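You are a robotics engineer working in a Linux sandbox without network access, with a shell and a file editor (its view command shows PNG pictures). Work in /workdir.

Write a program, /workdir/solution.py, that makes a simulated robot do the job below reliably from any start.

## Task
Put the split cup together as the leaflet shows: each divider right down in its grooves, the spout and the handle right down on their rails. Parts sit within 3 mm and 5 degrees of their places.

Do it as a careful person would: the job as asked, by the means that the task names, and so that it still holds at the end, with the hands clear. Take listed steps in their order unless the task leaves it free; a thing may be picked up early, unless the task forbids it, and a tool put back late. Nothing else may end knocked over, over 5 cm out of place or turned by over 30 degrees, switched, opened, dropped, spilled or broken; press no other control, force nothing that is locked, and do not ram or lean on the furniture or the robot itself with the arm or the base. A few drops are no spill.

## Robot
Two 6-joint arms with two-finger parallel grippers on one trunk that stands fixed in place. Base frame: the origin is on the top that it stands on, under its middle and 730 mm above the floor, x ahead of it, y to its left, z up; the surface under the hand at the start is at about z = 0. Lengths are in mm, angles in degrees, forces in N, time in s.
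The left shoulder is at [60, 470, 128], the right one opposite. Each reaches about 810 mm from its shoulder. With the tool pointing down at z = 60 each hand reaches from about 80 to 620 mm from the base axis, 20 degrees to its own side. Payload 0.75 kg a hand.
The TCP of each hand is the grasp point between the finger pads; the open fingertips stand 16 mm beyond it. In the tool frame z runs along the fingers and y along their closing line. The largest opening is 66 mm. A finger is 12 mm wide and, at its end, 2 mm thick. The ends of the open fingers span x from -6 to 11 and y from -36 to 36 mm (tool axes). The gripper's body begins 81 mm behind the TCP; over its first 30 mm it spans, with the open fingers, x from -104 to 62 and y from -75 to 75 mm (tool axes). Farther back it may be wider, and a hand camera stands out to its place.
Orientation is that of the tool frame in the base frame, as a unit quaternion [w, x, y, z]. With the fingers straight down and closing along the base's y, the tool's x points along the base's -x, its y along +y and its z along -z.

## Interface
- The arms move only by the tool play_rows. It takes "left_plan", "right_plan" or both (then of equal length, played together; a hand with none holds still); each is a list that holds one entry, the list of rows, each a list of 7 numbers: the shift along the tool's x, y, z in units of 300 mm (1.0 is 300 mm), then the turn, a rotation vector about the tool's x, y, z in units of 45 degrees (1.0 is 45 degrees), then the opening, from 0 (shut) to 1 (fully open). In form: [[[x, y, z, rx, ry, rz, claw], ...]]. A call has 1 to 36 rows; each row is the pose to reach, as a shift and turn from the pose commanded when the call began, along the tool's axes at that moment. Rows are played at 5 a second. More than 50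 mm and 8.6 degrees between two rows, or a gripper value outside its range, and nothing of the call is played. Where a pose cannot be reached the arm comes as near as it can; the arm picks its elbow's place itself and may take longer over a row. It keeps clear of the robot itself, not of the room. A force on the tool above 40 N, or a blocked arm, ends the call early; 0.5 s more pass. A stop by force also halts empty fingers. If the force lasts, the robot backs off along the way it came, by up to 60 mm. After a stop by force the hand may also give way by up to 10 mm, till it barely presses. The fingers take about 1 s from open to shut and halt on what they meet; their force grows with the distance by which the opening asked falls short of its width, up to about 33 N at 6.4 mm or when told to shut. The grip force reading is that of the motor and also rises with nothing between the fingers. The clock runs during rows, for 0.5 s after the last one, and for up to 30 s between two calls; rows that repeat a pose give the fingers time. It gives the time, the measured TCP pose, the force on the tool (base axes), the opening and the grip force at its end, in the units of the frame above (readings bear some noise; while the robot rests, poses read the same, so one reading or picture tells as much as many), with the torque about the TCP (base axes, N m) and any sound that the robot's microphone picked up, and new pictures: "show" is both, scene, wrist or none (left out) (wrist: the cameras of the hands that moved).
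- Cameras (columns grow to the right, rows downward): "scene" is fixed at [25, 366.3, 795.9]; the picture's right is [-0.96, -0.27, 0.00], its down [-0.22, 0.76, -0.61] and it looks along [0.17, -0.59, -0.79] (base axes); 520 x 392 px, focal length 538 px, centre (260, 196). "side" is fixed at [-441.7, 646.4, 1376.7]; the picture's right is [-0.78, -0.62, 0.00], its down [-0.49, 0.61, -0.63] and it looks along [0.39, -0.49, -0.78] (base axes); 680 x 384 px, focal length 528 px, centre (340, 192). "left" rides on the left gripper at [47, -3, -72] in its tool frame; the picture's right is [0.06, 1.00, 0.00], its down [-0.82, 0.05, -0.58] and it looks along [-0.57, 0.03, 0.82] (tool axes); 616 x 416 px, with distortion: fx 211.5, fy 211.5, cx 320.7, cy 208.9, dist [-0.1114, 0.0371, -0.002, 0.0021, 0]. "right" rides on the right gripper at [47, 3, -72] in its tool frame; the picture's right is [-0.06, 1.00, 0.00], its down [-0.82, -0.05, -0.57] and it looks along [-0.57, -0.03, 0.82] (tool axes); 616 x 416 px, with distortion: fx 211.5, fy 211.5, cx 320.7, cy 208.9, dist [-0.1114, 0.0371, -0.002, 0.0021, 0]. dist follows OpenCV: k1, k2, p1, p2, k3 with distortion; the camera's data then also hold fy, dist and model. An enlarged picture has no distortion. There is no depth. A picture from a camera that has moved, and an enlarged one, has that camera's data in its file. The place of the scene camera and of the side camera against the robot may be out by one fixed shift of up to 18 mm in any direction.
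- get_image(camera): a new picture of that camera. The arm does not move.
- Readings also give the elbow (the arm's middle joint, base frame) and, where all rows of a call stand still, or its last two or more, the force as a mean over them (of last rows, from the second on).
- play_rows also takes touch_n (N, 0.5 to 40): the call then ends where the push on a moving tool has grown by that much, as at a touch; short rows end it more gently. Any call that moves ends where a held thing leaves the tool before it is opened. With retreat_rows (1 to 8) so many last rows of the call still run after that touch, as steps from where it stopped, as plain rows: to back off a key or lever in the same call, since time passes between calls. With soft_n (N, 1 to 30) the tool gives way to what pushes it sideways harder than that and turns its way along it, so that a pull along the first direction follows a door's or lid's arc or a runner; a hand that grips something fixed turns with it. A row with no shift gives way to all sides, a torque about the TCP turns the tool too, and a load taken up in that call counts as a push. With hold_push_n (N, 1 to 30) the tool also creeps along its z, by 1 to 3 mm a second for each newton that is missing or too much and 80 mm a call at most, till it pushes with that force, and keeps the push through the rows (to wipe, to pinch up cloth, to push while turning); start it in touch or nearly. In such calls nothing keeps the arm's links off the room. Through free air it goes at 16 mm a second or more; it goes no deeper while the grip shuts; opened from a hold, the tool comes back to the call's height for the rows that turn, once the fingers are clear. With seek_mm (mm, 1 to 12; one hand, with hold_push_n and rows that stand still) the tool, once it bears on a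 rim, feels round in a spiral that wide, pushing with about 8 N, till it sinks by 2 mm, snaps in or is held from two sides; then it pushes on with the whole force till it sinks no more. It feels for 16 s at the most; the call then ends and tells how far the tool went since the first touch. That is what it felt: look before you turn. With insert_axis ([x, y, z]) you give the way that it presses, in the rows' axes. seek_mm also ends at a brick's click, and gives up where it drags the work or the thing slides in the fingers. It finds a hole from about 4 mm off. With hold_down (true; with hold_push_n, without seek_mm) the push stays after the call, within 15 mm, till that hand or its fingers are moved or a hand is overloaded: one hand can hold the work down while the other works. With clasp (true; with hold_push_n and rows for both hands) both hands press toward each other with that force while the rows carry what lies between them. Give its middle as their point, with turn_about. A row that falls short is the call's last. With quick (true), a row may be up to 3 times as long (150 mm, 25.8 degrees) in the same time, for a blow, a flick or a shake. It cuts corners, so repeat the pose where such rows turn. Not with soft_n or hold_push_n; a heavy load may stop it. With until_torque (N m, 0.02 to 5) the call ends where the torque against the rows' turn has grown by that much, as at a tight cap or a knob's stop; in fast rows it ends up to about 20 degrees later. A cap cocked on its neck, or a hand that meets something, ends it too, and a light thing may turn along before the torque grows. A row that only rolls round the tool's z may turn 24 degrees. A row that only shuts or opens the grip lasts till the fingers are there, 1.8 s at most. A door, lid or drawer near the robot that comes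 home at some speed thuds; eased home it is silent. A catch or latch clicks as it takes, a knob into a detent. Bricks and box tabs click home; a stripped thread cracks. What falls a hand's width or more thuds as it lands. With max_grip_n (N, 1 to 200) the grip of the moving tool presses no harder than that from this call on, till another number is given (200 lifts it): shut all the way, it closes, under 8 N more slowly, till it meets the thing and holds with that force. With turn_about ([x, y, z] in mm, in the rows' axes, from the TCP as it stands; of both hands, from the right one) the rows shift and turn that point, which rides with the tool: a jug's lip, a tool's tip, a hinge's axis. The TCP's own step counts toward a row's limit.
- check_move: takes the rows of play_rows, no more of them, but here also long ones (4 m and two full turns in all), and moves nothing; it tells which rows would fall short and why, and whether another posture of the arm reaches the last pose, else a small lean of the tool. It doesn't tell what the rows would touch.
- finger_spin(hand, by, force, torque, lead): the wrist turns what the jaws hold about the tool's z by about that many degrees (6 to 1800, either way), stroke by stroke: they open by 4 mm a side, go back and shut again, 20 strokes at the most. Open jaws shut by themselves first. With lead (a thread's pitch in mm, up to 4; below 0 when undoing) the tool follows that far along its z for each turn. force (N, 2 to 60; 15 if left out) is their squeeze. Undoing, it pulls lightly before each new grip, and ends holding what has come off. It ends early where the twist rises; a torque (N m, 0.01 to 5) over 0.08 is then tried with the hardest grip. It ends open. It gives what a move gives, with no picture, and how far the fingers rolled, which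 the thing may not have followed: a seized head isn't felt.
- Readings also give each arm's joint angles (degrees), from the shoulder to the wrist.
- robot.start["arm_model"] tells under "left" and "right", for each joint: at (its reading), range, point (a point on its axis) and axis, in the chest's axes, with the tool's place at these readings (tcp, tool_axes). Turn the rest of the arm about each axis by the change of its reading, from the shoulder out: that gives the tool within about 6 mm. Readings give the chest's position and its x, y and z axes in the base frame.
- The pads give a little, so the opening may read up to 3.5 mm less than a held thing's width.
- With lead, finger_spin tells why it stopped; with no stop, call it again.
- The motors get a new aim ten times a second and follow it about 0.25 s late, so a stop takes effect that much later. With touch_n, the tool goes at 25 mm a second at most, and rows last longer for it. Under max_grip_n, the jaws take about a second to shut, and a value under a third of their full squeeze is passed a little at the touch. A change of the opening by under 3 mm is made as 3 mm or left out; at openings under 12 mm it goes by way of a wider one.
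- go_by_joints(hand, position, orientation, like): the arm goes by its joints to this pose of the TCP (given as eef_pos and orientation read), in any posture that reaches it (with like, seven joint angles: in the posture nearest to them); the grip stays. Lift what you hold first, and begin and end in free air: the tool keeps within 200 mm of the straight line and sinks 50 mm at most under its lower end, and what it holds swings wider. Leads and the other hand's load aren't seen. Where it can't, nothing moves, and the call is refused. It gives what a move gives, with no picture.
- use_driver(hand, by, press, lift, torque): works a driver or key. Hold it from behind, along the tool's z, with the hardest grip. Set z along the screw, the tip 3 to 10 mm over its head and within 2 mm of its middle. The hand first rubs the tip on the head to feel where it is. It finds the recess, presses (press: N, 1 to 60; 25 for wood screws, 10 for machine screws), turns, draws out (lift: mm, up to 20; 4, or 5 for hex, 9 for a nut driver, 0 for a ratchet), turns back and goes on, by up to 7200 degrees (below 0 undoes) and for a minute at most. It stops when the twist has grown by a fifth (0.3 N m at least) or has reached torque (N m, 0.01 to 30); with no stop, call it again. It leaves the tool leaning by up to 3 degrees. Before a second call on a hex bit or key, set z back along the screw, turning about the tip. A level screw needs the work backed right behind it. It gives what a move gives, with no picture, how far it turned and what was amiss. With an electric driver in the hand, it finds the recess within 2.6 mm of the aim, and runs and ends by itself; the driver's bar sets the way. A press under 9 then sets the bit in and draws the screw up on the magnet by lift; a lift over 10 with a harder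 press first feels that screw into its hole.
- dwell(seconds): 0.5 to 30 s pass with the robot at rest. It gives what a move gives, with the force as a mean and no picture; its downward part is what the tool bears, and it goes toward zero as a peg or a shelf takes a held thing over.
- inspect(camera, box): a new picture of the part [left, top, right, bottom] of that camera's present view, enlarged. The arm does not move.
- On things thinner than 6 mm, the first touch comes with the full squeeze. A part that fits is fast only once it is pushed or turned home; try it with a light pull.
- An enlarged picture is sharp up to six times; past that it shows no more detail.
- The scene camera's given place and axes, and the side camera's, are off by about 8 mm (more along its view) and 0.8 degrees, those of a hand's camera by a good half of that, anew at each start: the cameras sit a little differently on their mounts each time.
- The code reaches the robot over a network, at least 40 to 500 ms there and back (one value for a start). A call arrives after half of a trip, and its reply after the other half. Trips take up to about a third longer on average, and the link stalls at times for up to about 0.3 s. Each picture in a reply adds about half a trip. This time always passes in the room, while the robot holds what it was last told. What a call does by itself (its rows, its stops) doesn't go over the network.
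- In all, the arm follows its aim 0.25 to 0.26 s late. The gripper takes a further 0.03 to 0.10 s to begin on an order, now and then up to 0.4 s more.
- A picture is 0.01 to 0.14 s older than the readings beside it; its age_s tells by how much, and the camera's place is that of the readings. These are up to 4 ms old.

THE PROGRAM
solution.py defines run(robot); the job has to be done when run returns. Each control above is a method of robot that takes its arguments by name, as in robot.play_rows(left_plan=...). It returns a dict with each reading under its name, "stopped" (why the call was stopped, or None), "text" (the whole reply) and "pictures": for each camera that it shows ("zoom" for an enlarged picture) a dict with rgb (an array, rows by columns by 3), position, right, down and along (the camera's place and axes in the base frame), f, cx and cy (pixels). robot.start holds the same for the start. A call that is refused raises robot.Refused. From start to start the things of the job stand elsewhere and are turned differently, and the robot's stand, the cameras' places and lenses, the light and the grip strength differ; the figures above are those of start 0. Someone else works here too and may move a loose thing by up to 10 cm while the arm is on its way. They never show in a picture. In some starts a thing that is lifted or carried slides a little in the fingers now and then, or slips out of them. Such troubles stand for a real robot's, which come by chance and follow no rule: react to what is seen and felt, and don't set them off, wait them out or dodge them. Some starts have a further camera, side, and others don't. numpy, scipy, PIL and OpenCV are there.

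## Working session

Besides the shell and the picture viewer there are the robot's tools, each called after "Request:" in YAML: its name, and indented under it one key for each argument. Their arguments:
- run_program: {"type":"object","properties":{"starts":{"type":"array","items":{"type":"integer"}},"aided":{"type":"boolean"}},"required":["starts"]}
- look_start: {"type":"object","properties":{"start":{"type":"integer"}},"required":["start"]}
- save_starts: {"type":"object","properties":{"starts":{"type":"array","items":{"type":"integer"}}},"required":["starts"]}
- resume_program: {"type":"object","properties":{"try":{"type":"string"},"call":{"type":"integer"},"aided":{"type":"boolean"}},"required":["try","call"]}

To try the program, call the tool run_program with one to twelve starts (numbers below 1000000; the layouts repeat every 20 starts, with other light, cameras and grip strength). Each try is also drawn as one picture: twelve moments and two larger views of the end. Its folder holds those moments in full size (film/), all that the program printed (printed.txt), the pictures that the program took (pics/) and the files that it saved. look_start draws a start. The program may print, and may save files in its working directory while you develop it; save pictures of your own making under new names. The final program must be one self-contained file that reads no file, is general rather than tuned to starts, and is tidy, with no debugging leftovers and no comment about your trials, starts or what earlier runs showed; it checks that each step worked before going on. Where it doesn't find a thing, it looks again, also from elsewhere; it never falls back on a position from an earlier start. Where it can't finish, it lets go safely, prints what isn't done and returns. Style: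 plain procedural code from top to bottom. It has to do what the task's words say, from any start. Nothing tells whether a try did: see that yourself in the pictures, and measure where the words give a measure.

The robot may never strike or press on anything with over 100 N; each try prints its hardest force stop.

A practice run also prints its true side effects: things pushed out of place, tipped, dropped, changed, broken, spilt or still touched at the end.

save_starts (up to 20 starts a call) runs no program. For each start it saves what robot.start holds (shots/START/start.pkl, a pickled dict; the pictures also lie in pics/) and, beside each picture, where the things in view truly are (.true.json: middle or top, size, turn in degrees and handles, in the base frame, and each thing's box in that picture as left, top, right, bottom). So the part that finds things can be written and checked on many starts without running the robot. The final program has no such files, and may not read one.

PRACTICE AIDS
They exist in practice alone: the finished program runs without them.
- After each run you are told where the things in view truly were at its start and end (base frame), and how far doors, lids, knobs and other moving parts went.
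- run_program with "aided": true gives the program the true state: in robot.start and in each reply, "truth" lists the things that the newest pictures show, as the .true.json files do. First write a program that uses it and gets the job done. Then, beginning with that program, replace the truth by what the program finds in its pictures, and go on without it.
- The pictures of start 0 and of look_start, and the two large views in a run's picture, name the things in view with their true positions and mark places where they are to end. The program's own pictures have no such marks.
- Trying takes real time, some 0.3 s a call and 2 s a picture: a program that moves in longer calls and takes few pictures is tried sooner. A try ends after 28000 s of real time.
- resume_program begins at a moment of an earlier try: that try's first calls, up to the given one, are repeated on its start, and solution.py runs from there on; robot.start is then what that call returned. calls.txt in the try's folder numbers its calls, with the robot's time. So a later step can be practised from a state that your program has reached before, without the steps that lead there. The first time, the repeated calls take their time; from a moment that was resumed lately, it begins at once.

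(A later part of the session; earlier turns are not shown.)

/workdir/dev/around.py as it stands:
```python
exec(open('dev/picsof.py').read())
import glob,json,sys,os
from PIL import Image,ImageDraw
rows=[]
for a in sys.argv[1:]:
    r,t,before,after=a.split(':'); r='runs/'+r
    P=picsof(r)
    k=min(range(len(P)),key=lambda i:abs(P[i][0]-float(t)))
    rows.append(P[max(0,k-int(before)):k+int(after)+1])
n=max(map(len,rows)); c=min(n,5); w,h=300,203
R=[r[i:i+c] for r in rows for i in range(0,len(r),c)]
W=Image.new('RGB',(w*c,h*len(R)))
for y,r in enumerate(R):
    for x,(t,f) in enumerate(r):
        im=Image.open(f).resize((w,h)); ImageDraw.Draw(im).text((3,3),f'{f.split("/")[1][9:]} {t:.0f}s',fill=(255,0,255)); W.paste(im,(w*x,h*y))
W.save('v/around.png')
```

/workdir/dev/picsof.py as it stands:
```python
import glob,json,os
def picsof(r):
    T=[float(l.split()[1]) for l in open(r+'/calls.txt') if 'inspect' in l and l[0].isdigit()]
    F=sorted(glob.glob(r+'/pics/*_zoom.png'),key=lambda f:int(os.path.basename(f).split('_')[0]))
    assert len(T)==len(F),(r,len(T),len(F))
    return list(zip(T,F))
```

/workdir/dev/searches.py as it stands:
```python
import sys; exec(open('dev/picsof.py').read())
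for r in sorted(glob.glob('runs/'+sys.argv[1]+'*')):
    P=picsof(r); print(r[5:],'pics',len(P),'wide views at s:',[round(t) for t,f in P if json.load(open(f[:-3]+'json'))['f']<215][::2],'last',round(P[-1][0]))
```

Request:
run_program:
  starts: [111,113,114,115,116,117,118,119,120,128,129,130]

```text
start 111: the program ran to its end; ended at 879 s after 431 calls; force stops 0; side effects: none; picture: runs/023_start111/film.png
truly, at the start (base frame, mm): narrow divider middle [120.0, -85.0, 58.0], turned -90.0 degrees; medium divider middle [266.0, 260.0, 58.0], turned -90.0 degrees; wide divider middle [120.0, 185.0, 58.0], turned -90.0 degrees; medium divider middle [196.0, -160.0, 58.0], turned -90.0 degrees; narrow divider middle [195.0, 260.0, 58.0], turned -90.0 degrees; cup handle middle [250.0, -79.0, 37.0], turned 45.0 degrees; pouring spout middle [230.0, 139.0, 31.0], turned -58.0 degrees; blue poured coaster middle [335.0, -500.0, 4.0], turned -84.0 degrees; red poured coaster middle [495.0, -485.0, 4.0], turned -95.0 degrees; orange poured coaster middle [175.0, -490.0, 4.0], turned -93.0 degrees; yellow poured coaster middle [325.0, 585.0, 4.0], turned -97.0 degrees; purple poured coaster middle [165.0, 595.0, 4.0], turned -86.0 degrees; green poured coaster middle [485.0, 600.0, 4.0], turned -88.0 degrees
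truly, at the end (base frame, mm): narrow divider middle [196.0, 49.0, 62.0], turned -90.0 degrees; medium divider middle [183.0, 49.0, 62.0], turned -90.0 degrees; wide divider middle [170.0, 49.0, 62.0], turned -90.0 degrees; medium divider middle [157.0, 49.0, 62.0], turned -90.0 degrees; narrow divider middle [144.0, 49.0, 62.0], turned -90.0 degrees; cup handle middle [170.0, -18.0, 55.0], turned -90.0 degrees; pouring spout middle [170.0, 107.0, 81.0], turned 90.0 degrees; blue poured coaster middle [335.0, -500.0, 4.0], turned -84.0 degrees; orange poured coaster middle [175.0, -490.0, 4.0], turned -93.0 degrees; yellow poured coaster middle [325.0, 585.0, 4.0], turned -97.0 degrees; purple poured coaster middle [165.0, 595.0, 4.0], turned -86.0 degrees; red poured coaster middle [495.0, -485.0, 4.0], turned -95.0 degrees; split cup leaflet middle [453.0, 90.0, 133.0], turned -95.0 degrees; green poured coaster middle [485.0, 600.0, 4.0], turned -88.0 degrees; split cup middle [170.0, 49.0, 51.0], turned -90.0 degrees
The cup is put together.

start 113: the program ran to its end; ended at 1070 s after 434 calls; force stops 0; side effects: none; picture: runs/023_start113/film.png
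truly, at the start (base frame, mm): narrow divider middle [220.0, -135.0, 58.0], turned -90.0 degrees; medium divider middle [366.0, 210.0, 58.0], turned -90.0 degrees; wide divider middle [220.0, 135.0, 58.0], turned -90.0 degrees; medium divider middle [296.0, -210.0, 58.0], turned -90.0 degrees; narrow divider middle [295.0, 210.0, 58.0], turned -90.0 degrees; cup handle middle [374.0, -38.0, 37.0], turned -12.0 degrees; pouring spout middle [396.0, 114.0, 31.0], turned -88.0 degrees; split cup middle [270.0, 0.0, 51.0], turned -90.0 degrees; cup parts board middle [290.0, 0.0, 18.0], turned -90.0 degrees; split cup leaflet middle [553.0, -54.0, 133.0], turned -92.0 degrees; yellow poured coaster middle [425.0, 535.0, 4.0], turned -97.0 degrees; purple poured coaster middle [265.0, 545.0, 4.0], turned -86.0 degrees
truly, at the end (base frame, mm): narrow divider middle [296.0, -1.0, 62.0], turned 89.0 degrees; medium divider middle [256.0, -1.0, 62.0], turned 90.0 degrees; wide divider middle [270.0, -1.0, 62.0], turned 90.0 degrees; medium divider middle [283.0, -1.0, 62.0], turned -90.0 degrees; narrow divider middle [244.0, -2.0, 62.0], turned -90.0 degrees; cup handle middle [269.0, -68.0, 55.0], turned -90.0 degrees; pouring spout middle [270.0, 56.0, 81.0], turned 90.0 degrees; orange poured coaster middle [275.0, -540.0, 4.0], turned -93.0 degrees; purple poured coaster middle [265.0, 545.0, 4.0], turned -86.0 degrees; yellow poured coaster middle [425.0, 535.0, 4.0], turned -97.0 degrees; blue poured coaster middle [435.0, -550.0, 4.0], turned -84.0 degrees
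The cup is put together.

start 114: the program ran to its end; ended at 1004 s after 476 calls; force stops 0; side effects: none; picture: runs/023_start114/film.png
truly, at the start (base frame, mm): narrow divider middle [170.0, -185.0, 58.0], turned -90.0 degrees; medium divider middle [316.0, 160.0, 58.0], turned -90.0 degrees; wide divider middle [170.0, 85.0, 58.0], turned -90.0 degrees; medium divider middle [246.0, -260.0, 58.0], turned -90.0 degrees; narrow divider middle [245.0, 160.0, 58.0], turned -90.0 degrees; cup handle middle [351.0, -77.0, 37.0], turned -118.0 degrees; pouring spout middle [354.0, 26.0, 31.0], turned -15.0 degrees; split cup middle [220.0, -50.0, 51.0], turned -90.0 degrees; split cup leaflet middle [518.0, -23.0, 133.0], turned -89.0 degrees; cup parts board middle [240.0, -50.0, 18.0], turned -90.0 degrees; yellow poured coaster middle [375.0, 485.0, 4.0], turned -97.0 degrees; purple poured coaster middle [215.0, 495.0, 4.0], turned -86.0 degrees
truly, at the end (base frame, mm): narrow divider middle [246.0, -51.0, 62.0], turned -90.0 degrees; medium divider middle [233.0, -50.0, 62.0], turned 90.0 degrees; wide divider middle [220.0, -50.0, 62.0], turned -90.0 degrees; medium divider middle [207.0, -50.0, 62.0], turned -90.0 degrees; narrow divider middle [194.0, -50.0, 62.0], turned -90.0 degrees; cup handle middle [220.0, -118.0, 55.0], turned -90.0 degrees; pouring spout middle [220.0, 7.0, 81.0], turned 90.0 degrees; purple poured coaster middle [215.0, 495.0, 4.0], turned -86.0 degrees; yellow poured coaster middle [375.0, 485.0, 4.0], turned -97.0 degrees; orange poured coaster middle [225.0, -590.0, 4.0], turned -93.0 degrees; blue poured coaster middle [385.0, -600.0, 4.0], turned -84.0 degrees; green poured coaster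 middle [535.0, 500.0, 4.0], turned -88.0 degrees; split cup middle [220.0, -50.0, 51.0], turned -90.0 degrees
The cup is put together.

start 115: the program ran to its end; ended at 1142 s after 480 calls; force stops 0; side effects: none; picture: runs/023_start115/film.png
truly, at the start (base frame, mm): narrow divider middle [170.0, -185.0, 58.0], turned -90.0 degrees; medium divider middle [316.0, 160.0, 58.0], turned -90.0 degrees; wide divider middle [170.0, 85.0, 58.0], turned -90.0 degrees; medium divider middle [246.0, -260.0, 58.0], turned -90.0 degrees; narrow divider middle [245.0, 160.0, 58.0], turned -90.0 degrees; cup handle middle [355.0, -93.0, 37.0], turned -43.0 degrees; pouring spout middle [359.0, 22.0, 31.0], turned -107.0 degrees; split cup leaflet middle [498.0, -75.0, 133.0], turned -89.0 degrees; split cup middle [220.0, -50.0, 51.0], turned -90.0 degrees; cup parts board middle [240.0, -50.0, 18.0], turned -90.0 degrees; yellow poured coaster middle [375.0, 485.0, 4.0], turned -97.0 degrees
truly, at the end (base frame, mm): narrow divider middle [245.0, -51.0, 62.0], turned -90.0 degrees; medium divider middle [233.0, -50.0, 62.0], turned -90.0 degrees; wide divider middle [220.0, -50.0, 62.0], turned -90.0 degrees; medium divider middle [207.0, -51.0, 62.0], turned -90.0 degrees; narrow divider middle [193.0, -51.0, 62.0], turned -90.0 degrees; cup handle middle [219.0, -119.0, 55.0], turned -90.0 degrees; pouring spout middle [220.0, 6.0, 81.0], turned 89.0 degrees; purple poured coaster middle [215.0, 495.0, 4.0], turned -86.0 degrees; yellow poured coaster middle [375.0, 485.0, 4.0], turned -97.0 degrees; orange poured coaster middle [225.0, -590.0, 4.0], turned -93.0 degrees; blue poured coaster middle [385.0, -600.0, 4.0], turned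 -84.0 degrees; green poured coaster middle [535.0, 500.0, 4.0], turned -88.0 degrees; split cup middle [220.0, -51.0, 51.0], turned -90.0 degrees; red poured coaster middle [545.0, -585.0, 4.0], turned -95.0 degrees; split cup leaflet middle [498.0, -75.0, 133.0], turned -89.0 degrees
The cup is put together.

start 116: the program ran to its end; ended at 1111 s after 443 calls; force stops 0; side effects: none; picture: runs/023_start116/film.png
truly, at the start (base frame, mm): narrow divider middle [170.0, -135.0, 58.0], turned -90.0 degrees; medium divider middle [316.0, 210.0, 58.0], turned -90.0 degrees; wide divider middle [170.0, 135.0, 58.0], turned -90.0 degrees; medium divider middle [246.0, -210.0, 58.0], turned -90.0 degrees; narrow divider middle [245.0, 210.0, 58.0], turned -90.0 degrees; cup handle middle [275.0, -127.0, 37.0], turned 131.0 degrees; pouring spout middle [360.0, 107.0, 31.0], turned 50.0 degrees; split cup middle [220.0, 0.0, 51.0], turned -90.0 degrees; cup parts board middle [240.0, 0.0, 18.0], turned -90.0 degrees; split cup leaflet middle [501.0, 27.0, 133.0], turned -91.0 degrees; yellow poured coaster middle [375.0, 535.0, 4.0], turned -97.0 degrees; purple poured coaster middle [215.0, 545.0, 4.0], turned -86.0 degrees; green poured coaster middle [535.0, 550.0, 4.0], turned -88.0 degrees
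truly, at the end (base frame, mm): narrow divider middle [245.0, 1.0, 62.0], turned -90.0 degrees; medium divider middle [232.0, 1.0, 62.0], turned -90.0 degrees; wide divider middle [219.0, 1.0, 62.0], turned -90.0 degrees; medium divider middle [206.0, 1.0, 62.0], turned -90.0 degrees; narrow divider middle [193.0, 0.0, 62.0], turned -90.0 degrees; cup handle middle [219.0, -67.0, 55.0], turned -90.0 degrees; pouring spout middle [219.0, 58.0, 81.0], turned 90.0 degrees; orange poured coaster middle [225.0, -540.0, 4.0], turned -93.0 degrees; purple poured coaster middle [215.0, 545.0, 4.0], turned -86.0 degrees; yellow poured coaster middle [375.0, 535.0, 4.0], turned -97.0 degrees; blue poured coaster middle [385.0, -550.0, 4.0], turned -84.0 degrees; red poured coaster middle [545.0, -535.0, 4.0], turned -95.0 degrees; green poured coaster middle [535.0, 550.0, 4.0], turned -88.0 degrees
The cup is put together.

start 117: the program ran to its end; ended at 1363 s after 543 calls; force stops 0; side effects: none; picture: runs/023_start117/film.png
truly, at the start (base frame, mm): narrow divider middle [220.0, -85.0, 58.0], turned -90.0 degrees; medium divider middle [366.0, 260.0, 58.0], turned -90.0 degrees; wide divider middle [220.0, 185.0, 58.0], turned -90.0 degrees; medium divider middle [296.0, -160.0, 58.0], turned -90.0 degrees; narrow divider middle [295.0, 260.0, 58.0], turned -90.0 degrees; cup handle middle [396.0, -68.0, 37.0], turned 23.0 degrees; pouring spout middle [362.0, 106.0, 31.0], turned 37.0 degrees; blue poured coaster middle [435.0, -500.0, 4.0], turned -84.0 degrees; orange poured coaster middle [275.0, -490.0, 4.0], turned -93.0 degrees; red poured coaster middle [595.0, -485.0, 4.0], turned -95.0 degrees; split cup middle [270.0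, 50.0, 51.0], turned -90.0 degrees; cup parts board middle [290.0, 50.0, 18.0], turned -90.0 degrees; split cup leaflet middle [569.0, -18.0, 133.0], turned -88.0 degrees; purple poured coaster middle [265.0, 595.0, 4.0], turned -86.0 degrees; yellow poured coaster middle [425.0, 585.0, 4.0], turned -97.0 degrees
truly, at the end (base frame, mm): narrow divider middle [296.0, 52.0, 62.0], turned -90.0 degrees; medium divider middle [284.0, 50.0, 62.0], turned 90.0 degrees; wide divider middle [270.0, 51.0, 62.0], turned -90.0 degrees; medium divider middle [257.0, 51.0, 62.0], turned 90.0 degrees; narrow divider middle [244.0, 50.0, 62.0], turned -90.0 degrees; cup handle middle [270.0, -17.0, 55.0], turned -90.0 degrees; pouring spout middle [270.0, 108.0, 81.0], turned 90.0 degrees; orange poured coaster middle [275.0, -490.0, 4.0], turned -93.0 degrees; blue poured coaster middle [435.0, -500.0, 4.0], turned -84.0 degrees; purple poured coaster middle [265.0, 595.0, 4.0], turned -86.0 degrees; yellow poured coaster middle [425.0, 585.0, 4.0], turned -97.0 degrees; split cup middle [270.0, 51.0, 51.0], turned -90.0 degrees
The cup is put together.

start 118: the program ran to its end; ended at 980 s after 443 calls; force stops 0; side effects: none; picture: runs/023_start118/film.png
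truly, at the start (base frame, mm): narrow divider middle [270.0, -235.0, 58.0], turned -90.0 degrees; medium divider middle [416.0, 110.0, 58.0], turned -90.0 degrees; wide divider middle [270.0, 35.0, 58.0], turned -90.0 degrees; medium divider middle [346.0, -310.0, 58.0], turned -90.0 degrees; narrow divider middle [345.0, 110.0, 58.0], turned -90.0 degrees; cup handle middle [420.0, -242.0, 37.0], turned -66.0 degrees; pouring spout middle [400.0, -53.0, 31.0], turned 39.0 degrees; split cup middle [320.0, -100.0, 51.0], turned -90.0 degrees; cup parts board middle [340.0, -100.0, 18.0], turned -90.0 degrees; split cup leaflet middle [612.0, -147.0, 133.0], turned -88.0 degrees; purple poured coaster middle [315.0, 445.0, 4.0], turned -86.0 degrees; yellow poured coaster middle [475.0, 435.0, 4.0], turned -97.0 degrees
truly, at the end (base frame, mm): narrow divider middle [347.0, -99.0, 62.0], turned 90.0 degrees; medium divider middle [308.0, -99.0, 62.0], turned -90.0 degrees; wide divider middle [321.0, -99.0, 62.0], turned -90.0 degrees; medium divider middle [334.0, -100.0, 62.0], turned 90.0 degrees; narrow divider middle [295.0, -100.0, 62.0], turned -90.0 degrees; cup handle middle [321.0, -167.0, 55.0], turned -90.0 degrees; pouring spout middle [321.0, -42.0, 81.0], turned 90.0 degrees; purple poured coaster middle [315.0, 445.0, 4.0], turned -86.0 degrees; yellow poured coaster middle [475.0, 435.0, 4.0], turned -97.0 degrees; orange poured coaster middle [325.0, -640.0, 4.0], turned -93.0 degrees; split cup middle [321.0, -99.0, 51.0], turned -90.0 degrees; cup parts board middle [340.0, -100.0, 18.0], turned -90.0 degrees; blue poured coaster middle [485.0, -650.0, 4.0], turned -84.0 degrees
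The cup is put together.

start 119: the program ran to its end; ended at 898 s after 401 calls; force stops 0; side effects: none; picture: runs/023_start119/film.png
truly, at the start (base frame, mm): narrow divider middle [170.0, -235.0, 58.0], turned -90.0 degrees; medium divider middle [316.0, 110.0, 58.0], turned -90.0 degrees; wide divider middle [170.0, 35.0, 58.0], turned -90.0 degrees; medium divider middle [246.0, -310.0, 58.0], turned -90.0 degrees; narrow divider middle [245.0, 110.0, 58.0], turned -90.0 degrees; cup handle middle [288.0, -235.0, 37.0], turned 157.0 degrees; pouring spout middle [283.0, 4.0, 31.0], turned -44.0 degrees; split cup middle [220.0, -100.0, 51.0], turned -90.0 degrees; split cup leaflet middle [517.0, -108.0, 133.0], turned -86.0 degrees; cup parts board middle [240.0, -100.0, 18.0], turned -90.0 degrees; yellow poured coaster middle [375.0, 435.0, 4.0], turned -97.0 degrees
truly, at the end (base frame, mm): narrow divider middle [245.0, -99.0, 62.0], turned -90.0 degrees; medium divider middle [233.0, -99.0, 62.0], turned -90.0 degrees; wide divider middle [220.0, -99.0, 62.0], turned -90.0 degrees; medium divider middle [207.0, -99.0, 62.0], turned -90.0 degrees; narrow divider middle [194.0, -98.0, 62.0], turned -90.0 degrees; cup handle middle [220.0, -167.0, 55.0], turned -90.0 degrees; pouring spout middle [220.0, -42.0, 81.0], turned 90.0 degrees; purple poured coaster middle [215.0, 445.0, 4.0], turned -86.0 degrees; yellow poured coaster middle [375.0, 435.0, 4.0], turned -97.0 degrees; split cup middle [220.0, -99.0, 51.0], turned -90.0 degrees; orange poured coaster middle [225.0, -640.0, 4.0], turned -93.0 degrees; blue poured coaster middle [385.0, -650.0, 4.0], turned -84.0 degrees; split cup leaflet middle [517.0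, -108.0, 133.0], turned -86.0 degrees; green poured coaster middle [535.0, 450.0, 4.0], turned -88.0 degrees; cup parts board middle [240.0, -100.0, 18.0], turned -90.0 degrees
The cup is put together.

start 120: the program ran to its end; ended at 1190 s after 512 calls; force stops 0; side effects: none; picture: runs/023_start120/film.png
truly, at the start (base frame, mm): narrow divider middle [170.0, -235.0, 58.0], turned -90.0 degrees; medium divider middle [316.0, 110.0, 58.0], turned -90.0 degrees; wide divider middle [170.0, 35.0, 58.0], turned -90.0 degrees; medium divider middle [246.0, -310.0, 58.0], turned -90.0 degrees; narrow divider middle [245.0, 110.0, 58.0], turned -90.0 degrees; cup handle middle [321.0, -168.0, 37.0], turned 57.0 degrees; pouring spout middle [388.0, -9.0, 13.0], turned -164.0 degrees; split cup middle [220.0, -100.0, 51.0], turned -90.0 degrees; cup parts board middle [240.0, -100.0, 18.0], turned -90.0 degrees; split cup leaflet middle [508.0, -66.0, 133.0], turned -90.0 degrees; yellow poured coaster middle [375.0, 435.0, 4.0], turned -97.0 degrees; purple poured coaster middle [215.0, 445.0, 4.0], turned -86.0 degrees
truly, at the end (base frame, mm): narrow divider middle [246.0, -99.0, 62.0], turned -90.0 degrees; medium divider middle [207.0, -99.0, 62.0], turned -90.0 degrees; wide divider middle [220.0, -99.0, 62.0], turned -90.0 degrees; medium divider middle [233.0, -100.0, 62.0], turned -90.0 degrees; narrow divider middle [194.0, -100.0, 62.0], turned -90.0 degrees; cup handle middle [221.0, -167.0, 55.0], turned -90.0 degrees; pouring spout middle [219.0, -42.0, 81.0], turned 91.0 degrees; purple poured coaster middle [215.0, 445.0, 4.0], turned -86.0 degrees; yellow poured coaster middle [375.0, 435.0, 4.0], turned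 -97.0 degrees; orange poured coaster middle [225.0, -640.0, 4.0], turned -93.0 degrees; split cup middle [220.0, -99.0, 51.0], turned -90.0 degrees; green poured coaster middle [535.0, 450.0, 4.0], turned -88.0 degrees; blue poured coaster middle [385.0, -650.0, 4.0], turned -84.0 degrees; cup parts board middle [240.0, -100.0, 18.0], turned -90.0 degrees
The cup is put together.

start 128: the program ran to its end; ended at 1182 s after 505 calls; force stops 0; side effects: none; picture: runs/023_start128/film.png
truly, at the start (base frame, mm): narrow divider middle [220.0, -235.0, 58.0], turned -90.0 degrees; medium divider middle [366.0, 110.0, 58.0], turned -90.0 degrees; wide divider middle [220.0, 35.0, 58.0], turned -90.0 degrees; medium divider middle [296.0, -310.0, 58.0], turned -90.0 degrees; narrow divider middle [295.0, 110.0, 58.0], turned -90.0 degrees; cup handle middle [452.0, -165.0, 10.0], turned 88.0 degrees; pouring spout middle [408.0, 9.0, 31.0], turned -2.0 degrees; split cup middle [270.0, -100.0, 51.0], turned -90.0 degrees; cup parts board middle [290.0, -100.0, 18.0], turned -90.0 degrees; split cup leaflet middle [574.0, -29.0, 133.0], turned -88.0 degrees; yellow poured coaster middle [425.0, 435.0, 4.0], turned -97.0 degrees; purple poured coaster middle [265.0, 445.0, 4.0], turned -86.0 degrees
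truly, at the end (base frame, mm): narrow divider middle [295.0, -99.0, 62.0], turned -90.0 degrees; medium divider middle [256.0, -99.0, 62.0], turned -90.0 degrees; wide divider middle [269.0, -100.0, 62.0], turned -90.0 degrees; medium divider middle [282.0, -99.0, 62.0], turned -90.0 degrees; narrow divider middle [243.0, -99.0, 62.0], turned -90.0 degrees; cup handle middle [269.0, -167.0, 55.0], turned -90.0 degrees; pouring spout middle [270.0, -42.0, 81.0], turned 90.0 degrees; purple poured coaster middle [265.0, 445.0, 4.0], turned -86.0 degrees; yellow poured coaster middle [425.0, 435.0, 4.0], turned -97.0 degrees; orange poured coaster middle [275.0, -640.0, 4.0], turned -93.0 degrees; split cup middle [269.0, -99.0, 51.0], turned -90.0 degrees; blue poured coaster middle [435.0, -650.0, 4.0], turned -84.0 degrees; cup parts board middle [290.0, -100.0, 18.0], turned -90.0 degrees; green poured coaster middle [585.0, 450.0, 4.0], turned -88.0 degrees
The cup is put together.

start 129: the program ran to its end; ended at 1098 s after 511 calls; force stops 0; side effects: none; picture: runs/023_start129/film.png
truly, at the start (base frame, mm): narrow divider middle [220.0, -235.0, 58.0], turned -90.0 degrees; medium divider middle [366.0, 110.0, 58.0], turned -90.0 degrees; wide divider middle [220.0, 35.0, 58.0], turned -90.0 degrees; medium divider middle [296.0, -310.0, 58.0], turned -90.0 degrees; narrow divider middle [295.0, 110.0, 58.0], turned -90.0 degrees; cup handle middle [444.0, -173.0, 10.0], turned 97.0 degrees; pouring spout middle [399.0, -64.0, 31.0], turned -175.0 degrees; split cup middle [270.0, -100.0, 51.0], turned -90.0 degrees; cup parts board middle [290.0, -100.0, 18.0], turned -90.0 degrees; split cup leaflet middle [567.0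, -85.0, 133.0], turned -87.0 degrees
truly, at the end (base frame, mm): narrow divider middle [296.0, -100.0, 62.0], turned -89.0 degrees; medium divider middle [258.0, -99.0, 62.0], turned -90.0 degrees; wide divider middle [270.0, -99.0, 62.0], turned -90.0 degrees; medium divider middle [283.0, -99.0, 62.0], turned -90.0 degrees; narrow divider middle [244.0, -99.0, 62.0], turned -90.0 degrees; cup handle middle [270.0, -167.0, 55.0], turned -90.0 degrees; pouring spout middle [271.0, -42.0, 81.0], turned 90.0 degrees; purple poured coaster middle [265.0, 445.0, 4.0], turned -86.0 degrees; yellow poured coaster middle [425.0, 435.0, 4.0], turned -97.0 degrees; orange poured coaster middle [275.0, -640.0, 4.0], turned -93.0 degrees; split cup middle [270.0, -99.0, 51.0], turned -90.0 degrees; cup parts board middle [290.0, -100.0, 18.0], turned -90.0 degrees; blue poured coaster middle [435.0, -650.0, 4.0], turned -84.0 degrees; green poured coaster middle [585.0, 450.0, 4.0], turned -88.0 degrees
The cup is put together.

start 130: the program ran to its end; ended at 1125 s after 519 calls; force stops 0; side effects: none; picture: runs/023_start130/film.png
truly, at the start (base frame, mm): narrow divider middle [270.0, -235.0, 58.0], turned -90.0 degrees; medium divider middle [416.0, 110.0, 58.0], turned -90.0 degrees; wide divider middle [270.0, 35.0, 58.0], turned -90.0 degrees; medium divider middle [346.0, -310.0, 58.0], turned -90.0 degrees; narrow divider middle [345.0, 110.0, 58.0], turned -90.0 degrees; cup handle middle [433.0, -204.0, 37.0], turned -61.0 degrees; pouring spout middle [489.0, -21.0, 11.0], turned 67.0 degrees; split cup middle [320.0, -100.0, 51.0], turned -90.0 degrees; cup parts board middle [340.0, -100.0, 18.0], turned -90.0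 degrees; split cup leaflet middle [609.0, -158.0, 133.0], turned -88.0 degrees; purple poured coaster middle [315.0, 445.0, 4.0], turned -86.0 degrees
truly, at the end (base frame, mm): narrow divider middle [346.0, -100.0, 62.0], turned 90.0 degrees; medium divider middle [307.0, -100.0, 62.0], turned -90.0 degrees; wide divider middle [320.0, -99.0, 62.0], turned -90.0 degrees; medium divider middle [333.0, -100.0, 62.0], turned 90.0 degrees; narrow divider middle [294.0, -100.0, 62.0], turned -90.0 degrees; cup handle middle [320.0, -167.0, 55.0], turned -90.0 degrees; pouring spout middle [320.0, -42.0, 81.0], turned 90.0 degrees; purple poured coaster middle [315.0, 445.0, 4.0], turned -86.0 degrees; yellow poured coaster middle [475.0, 435.0, 4.0], turned -97.0 degrees; orange poured coaster middle [325.0, -640.0, 4.0], turned -93.0 degrees; split cup middle [320.0, -99.0, 51.0], turned -90.0 degrees; cup parts board middle [340.0, -100.0, 18.0], turned -90.0 degrees; blue poured coaster middle [485.0, -650.0, 4.0], turned -84.0 degrees
The cup is put together.
```

```bash
cd /workdir
python dev/searches.py 023
```

```text
023_start111 pics 86 wide views at s: [105] last 872
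023_start113 pics 90 wide views at s: [122, 803] last 1063
023_start114 pics 91 wide views at s: [106] last 998
023_start115 pics 87 wide views at s: [127] last 1135
023_start116 pics 85 wide views at s: [120] last 1105
023_start117 pics 109 wide views at s: [121, 217] last 1357
023_start118 pics 87 wide views at s: [110] last 973
023_start119 pics 86 wide views at s: [110] last 891
023_start120 pics 94 wide views at s: [116] last 1183
023_start128 pics 96 wide views at s: [118] last 1176
023_start129 pics 92 wide views at s: [107] last 1093
023_start130 pics 109 wide views at s: [110, 343] last 1118
```

```bash
cd /workdir && python dev/around.py 023_start113:803:7:2 023_start117:217:7:2 023_start130:343:7:2
```

```text
(no output)
```

View /workdir/v/around.png

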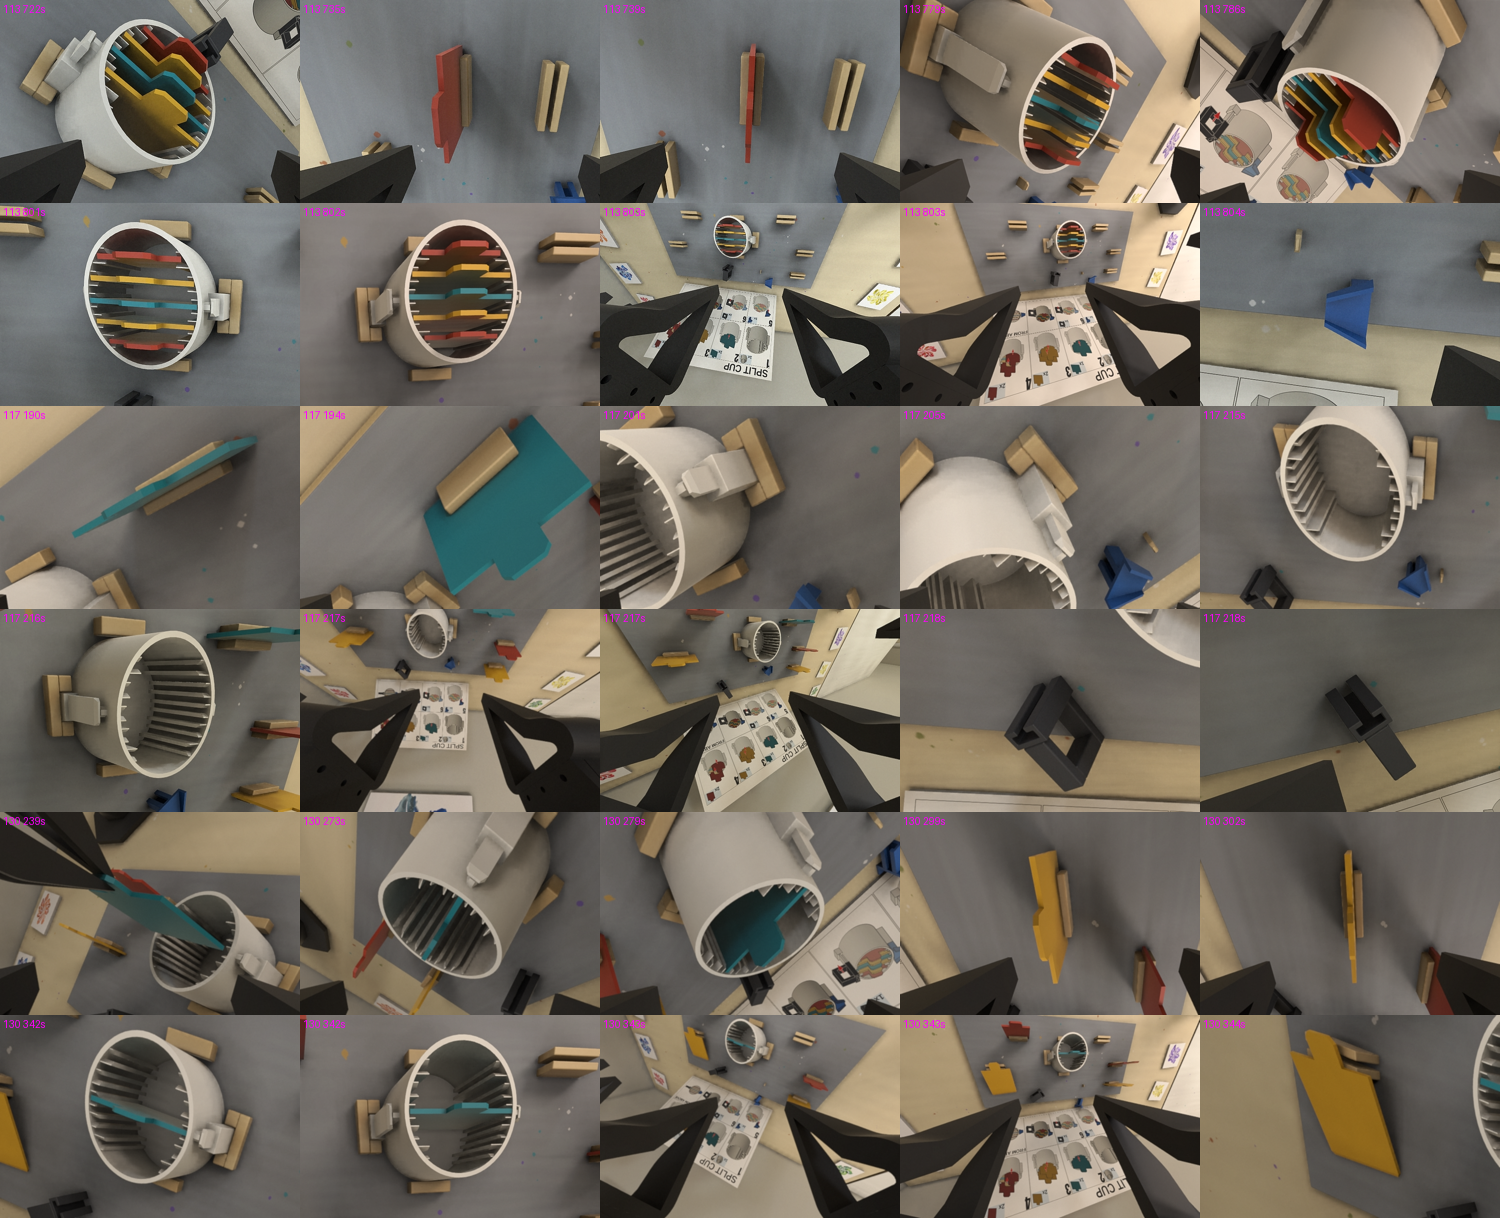

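```bash
cd /workdir && cmp solution.py final_v1.py && echo "identical to the tested build" && python -m py_compile solution.py && echo compiles && wc -l solution.py && grep -nE "open\(|pickle|truth|np\.load|imread|imwrite|dbg" solution.py | head
```

```text
identical to the tested build
compiles
1926 solution.py
```

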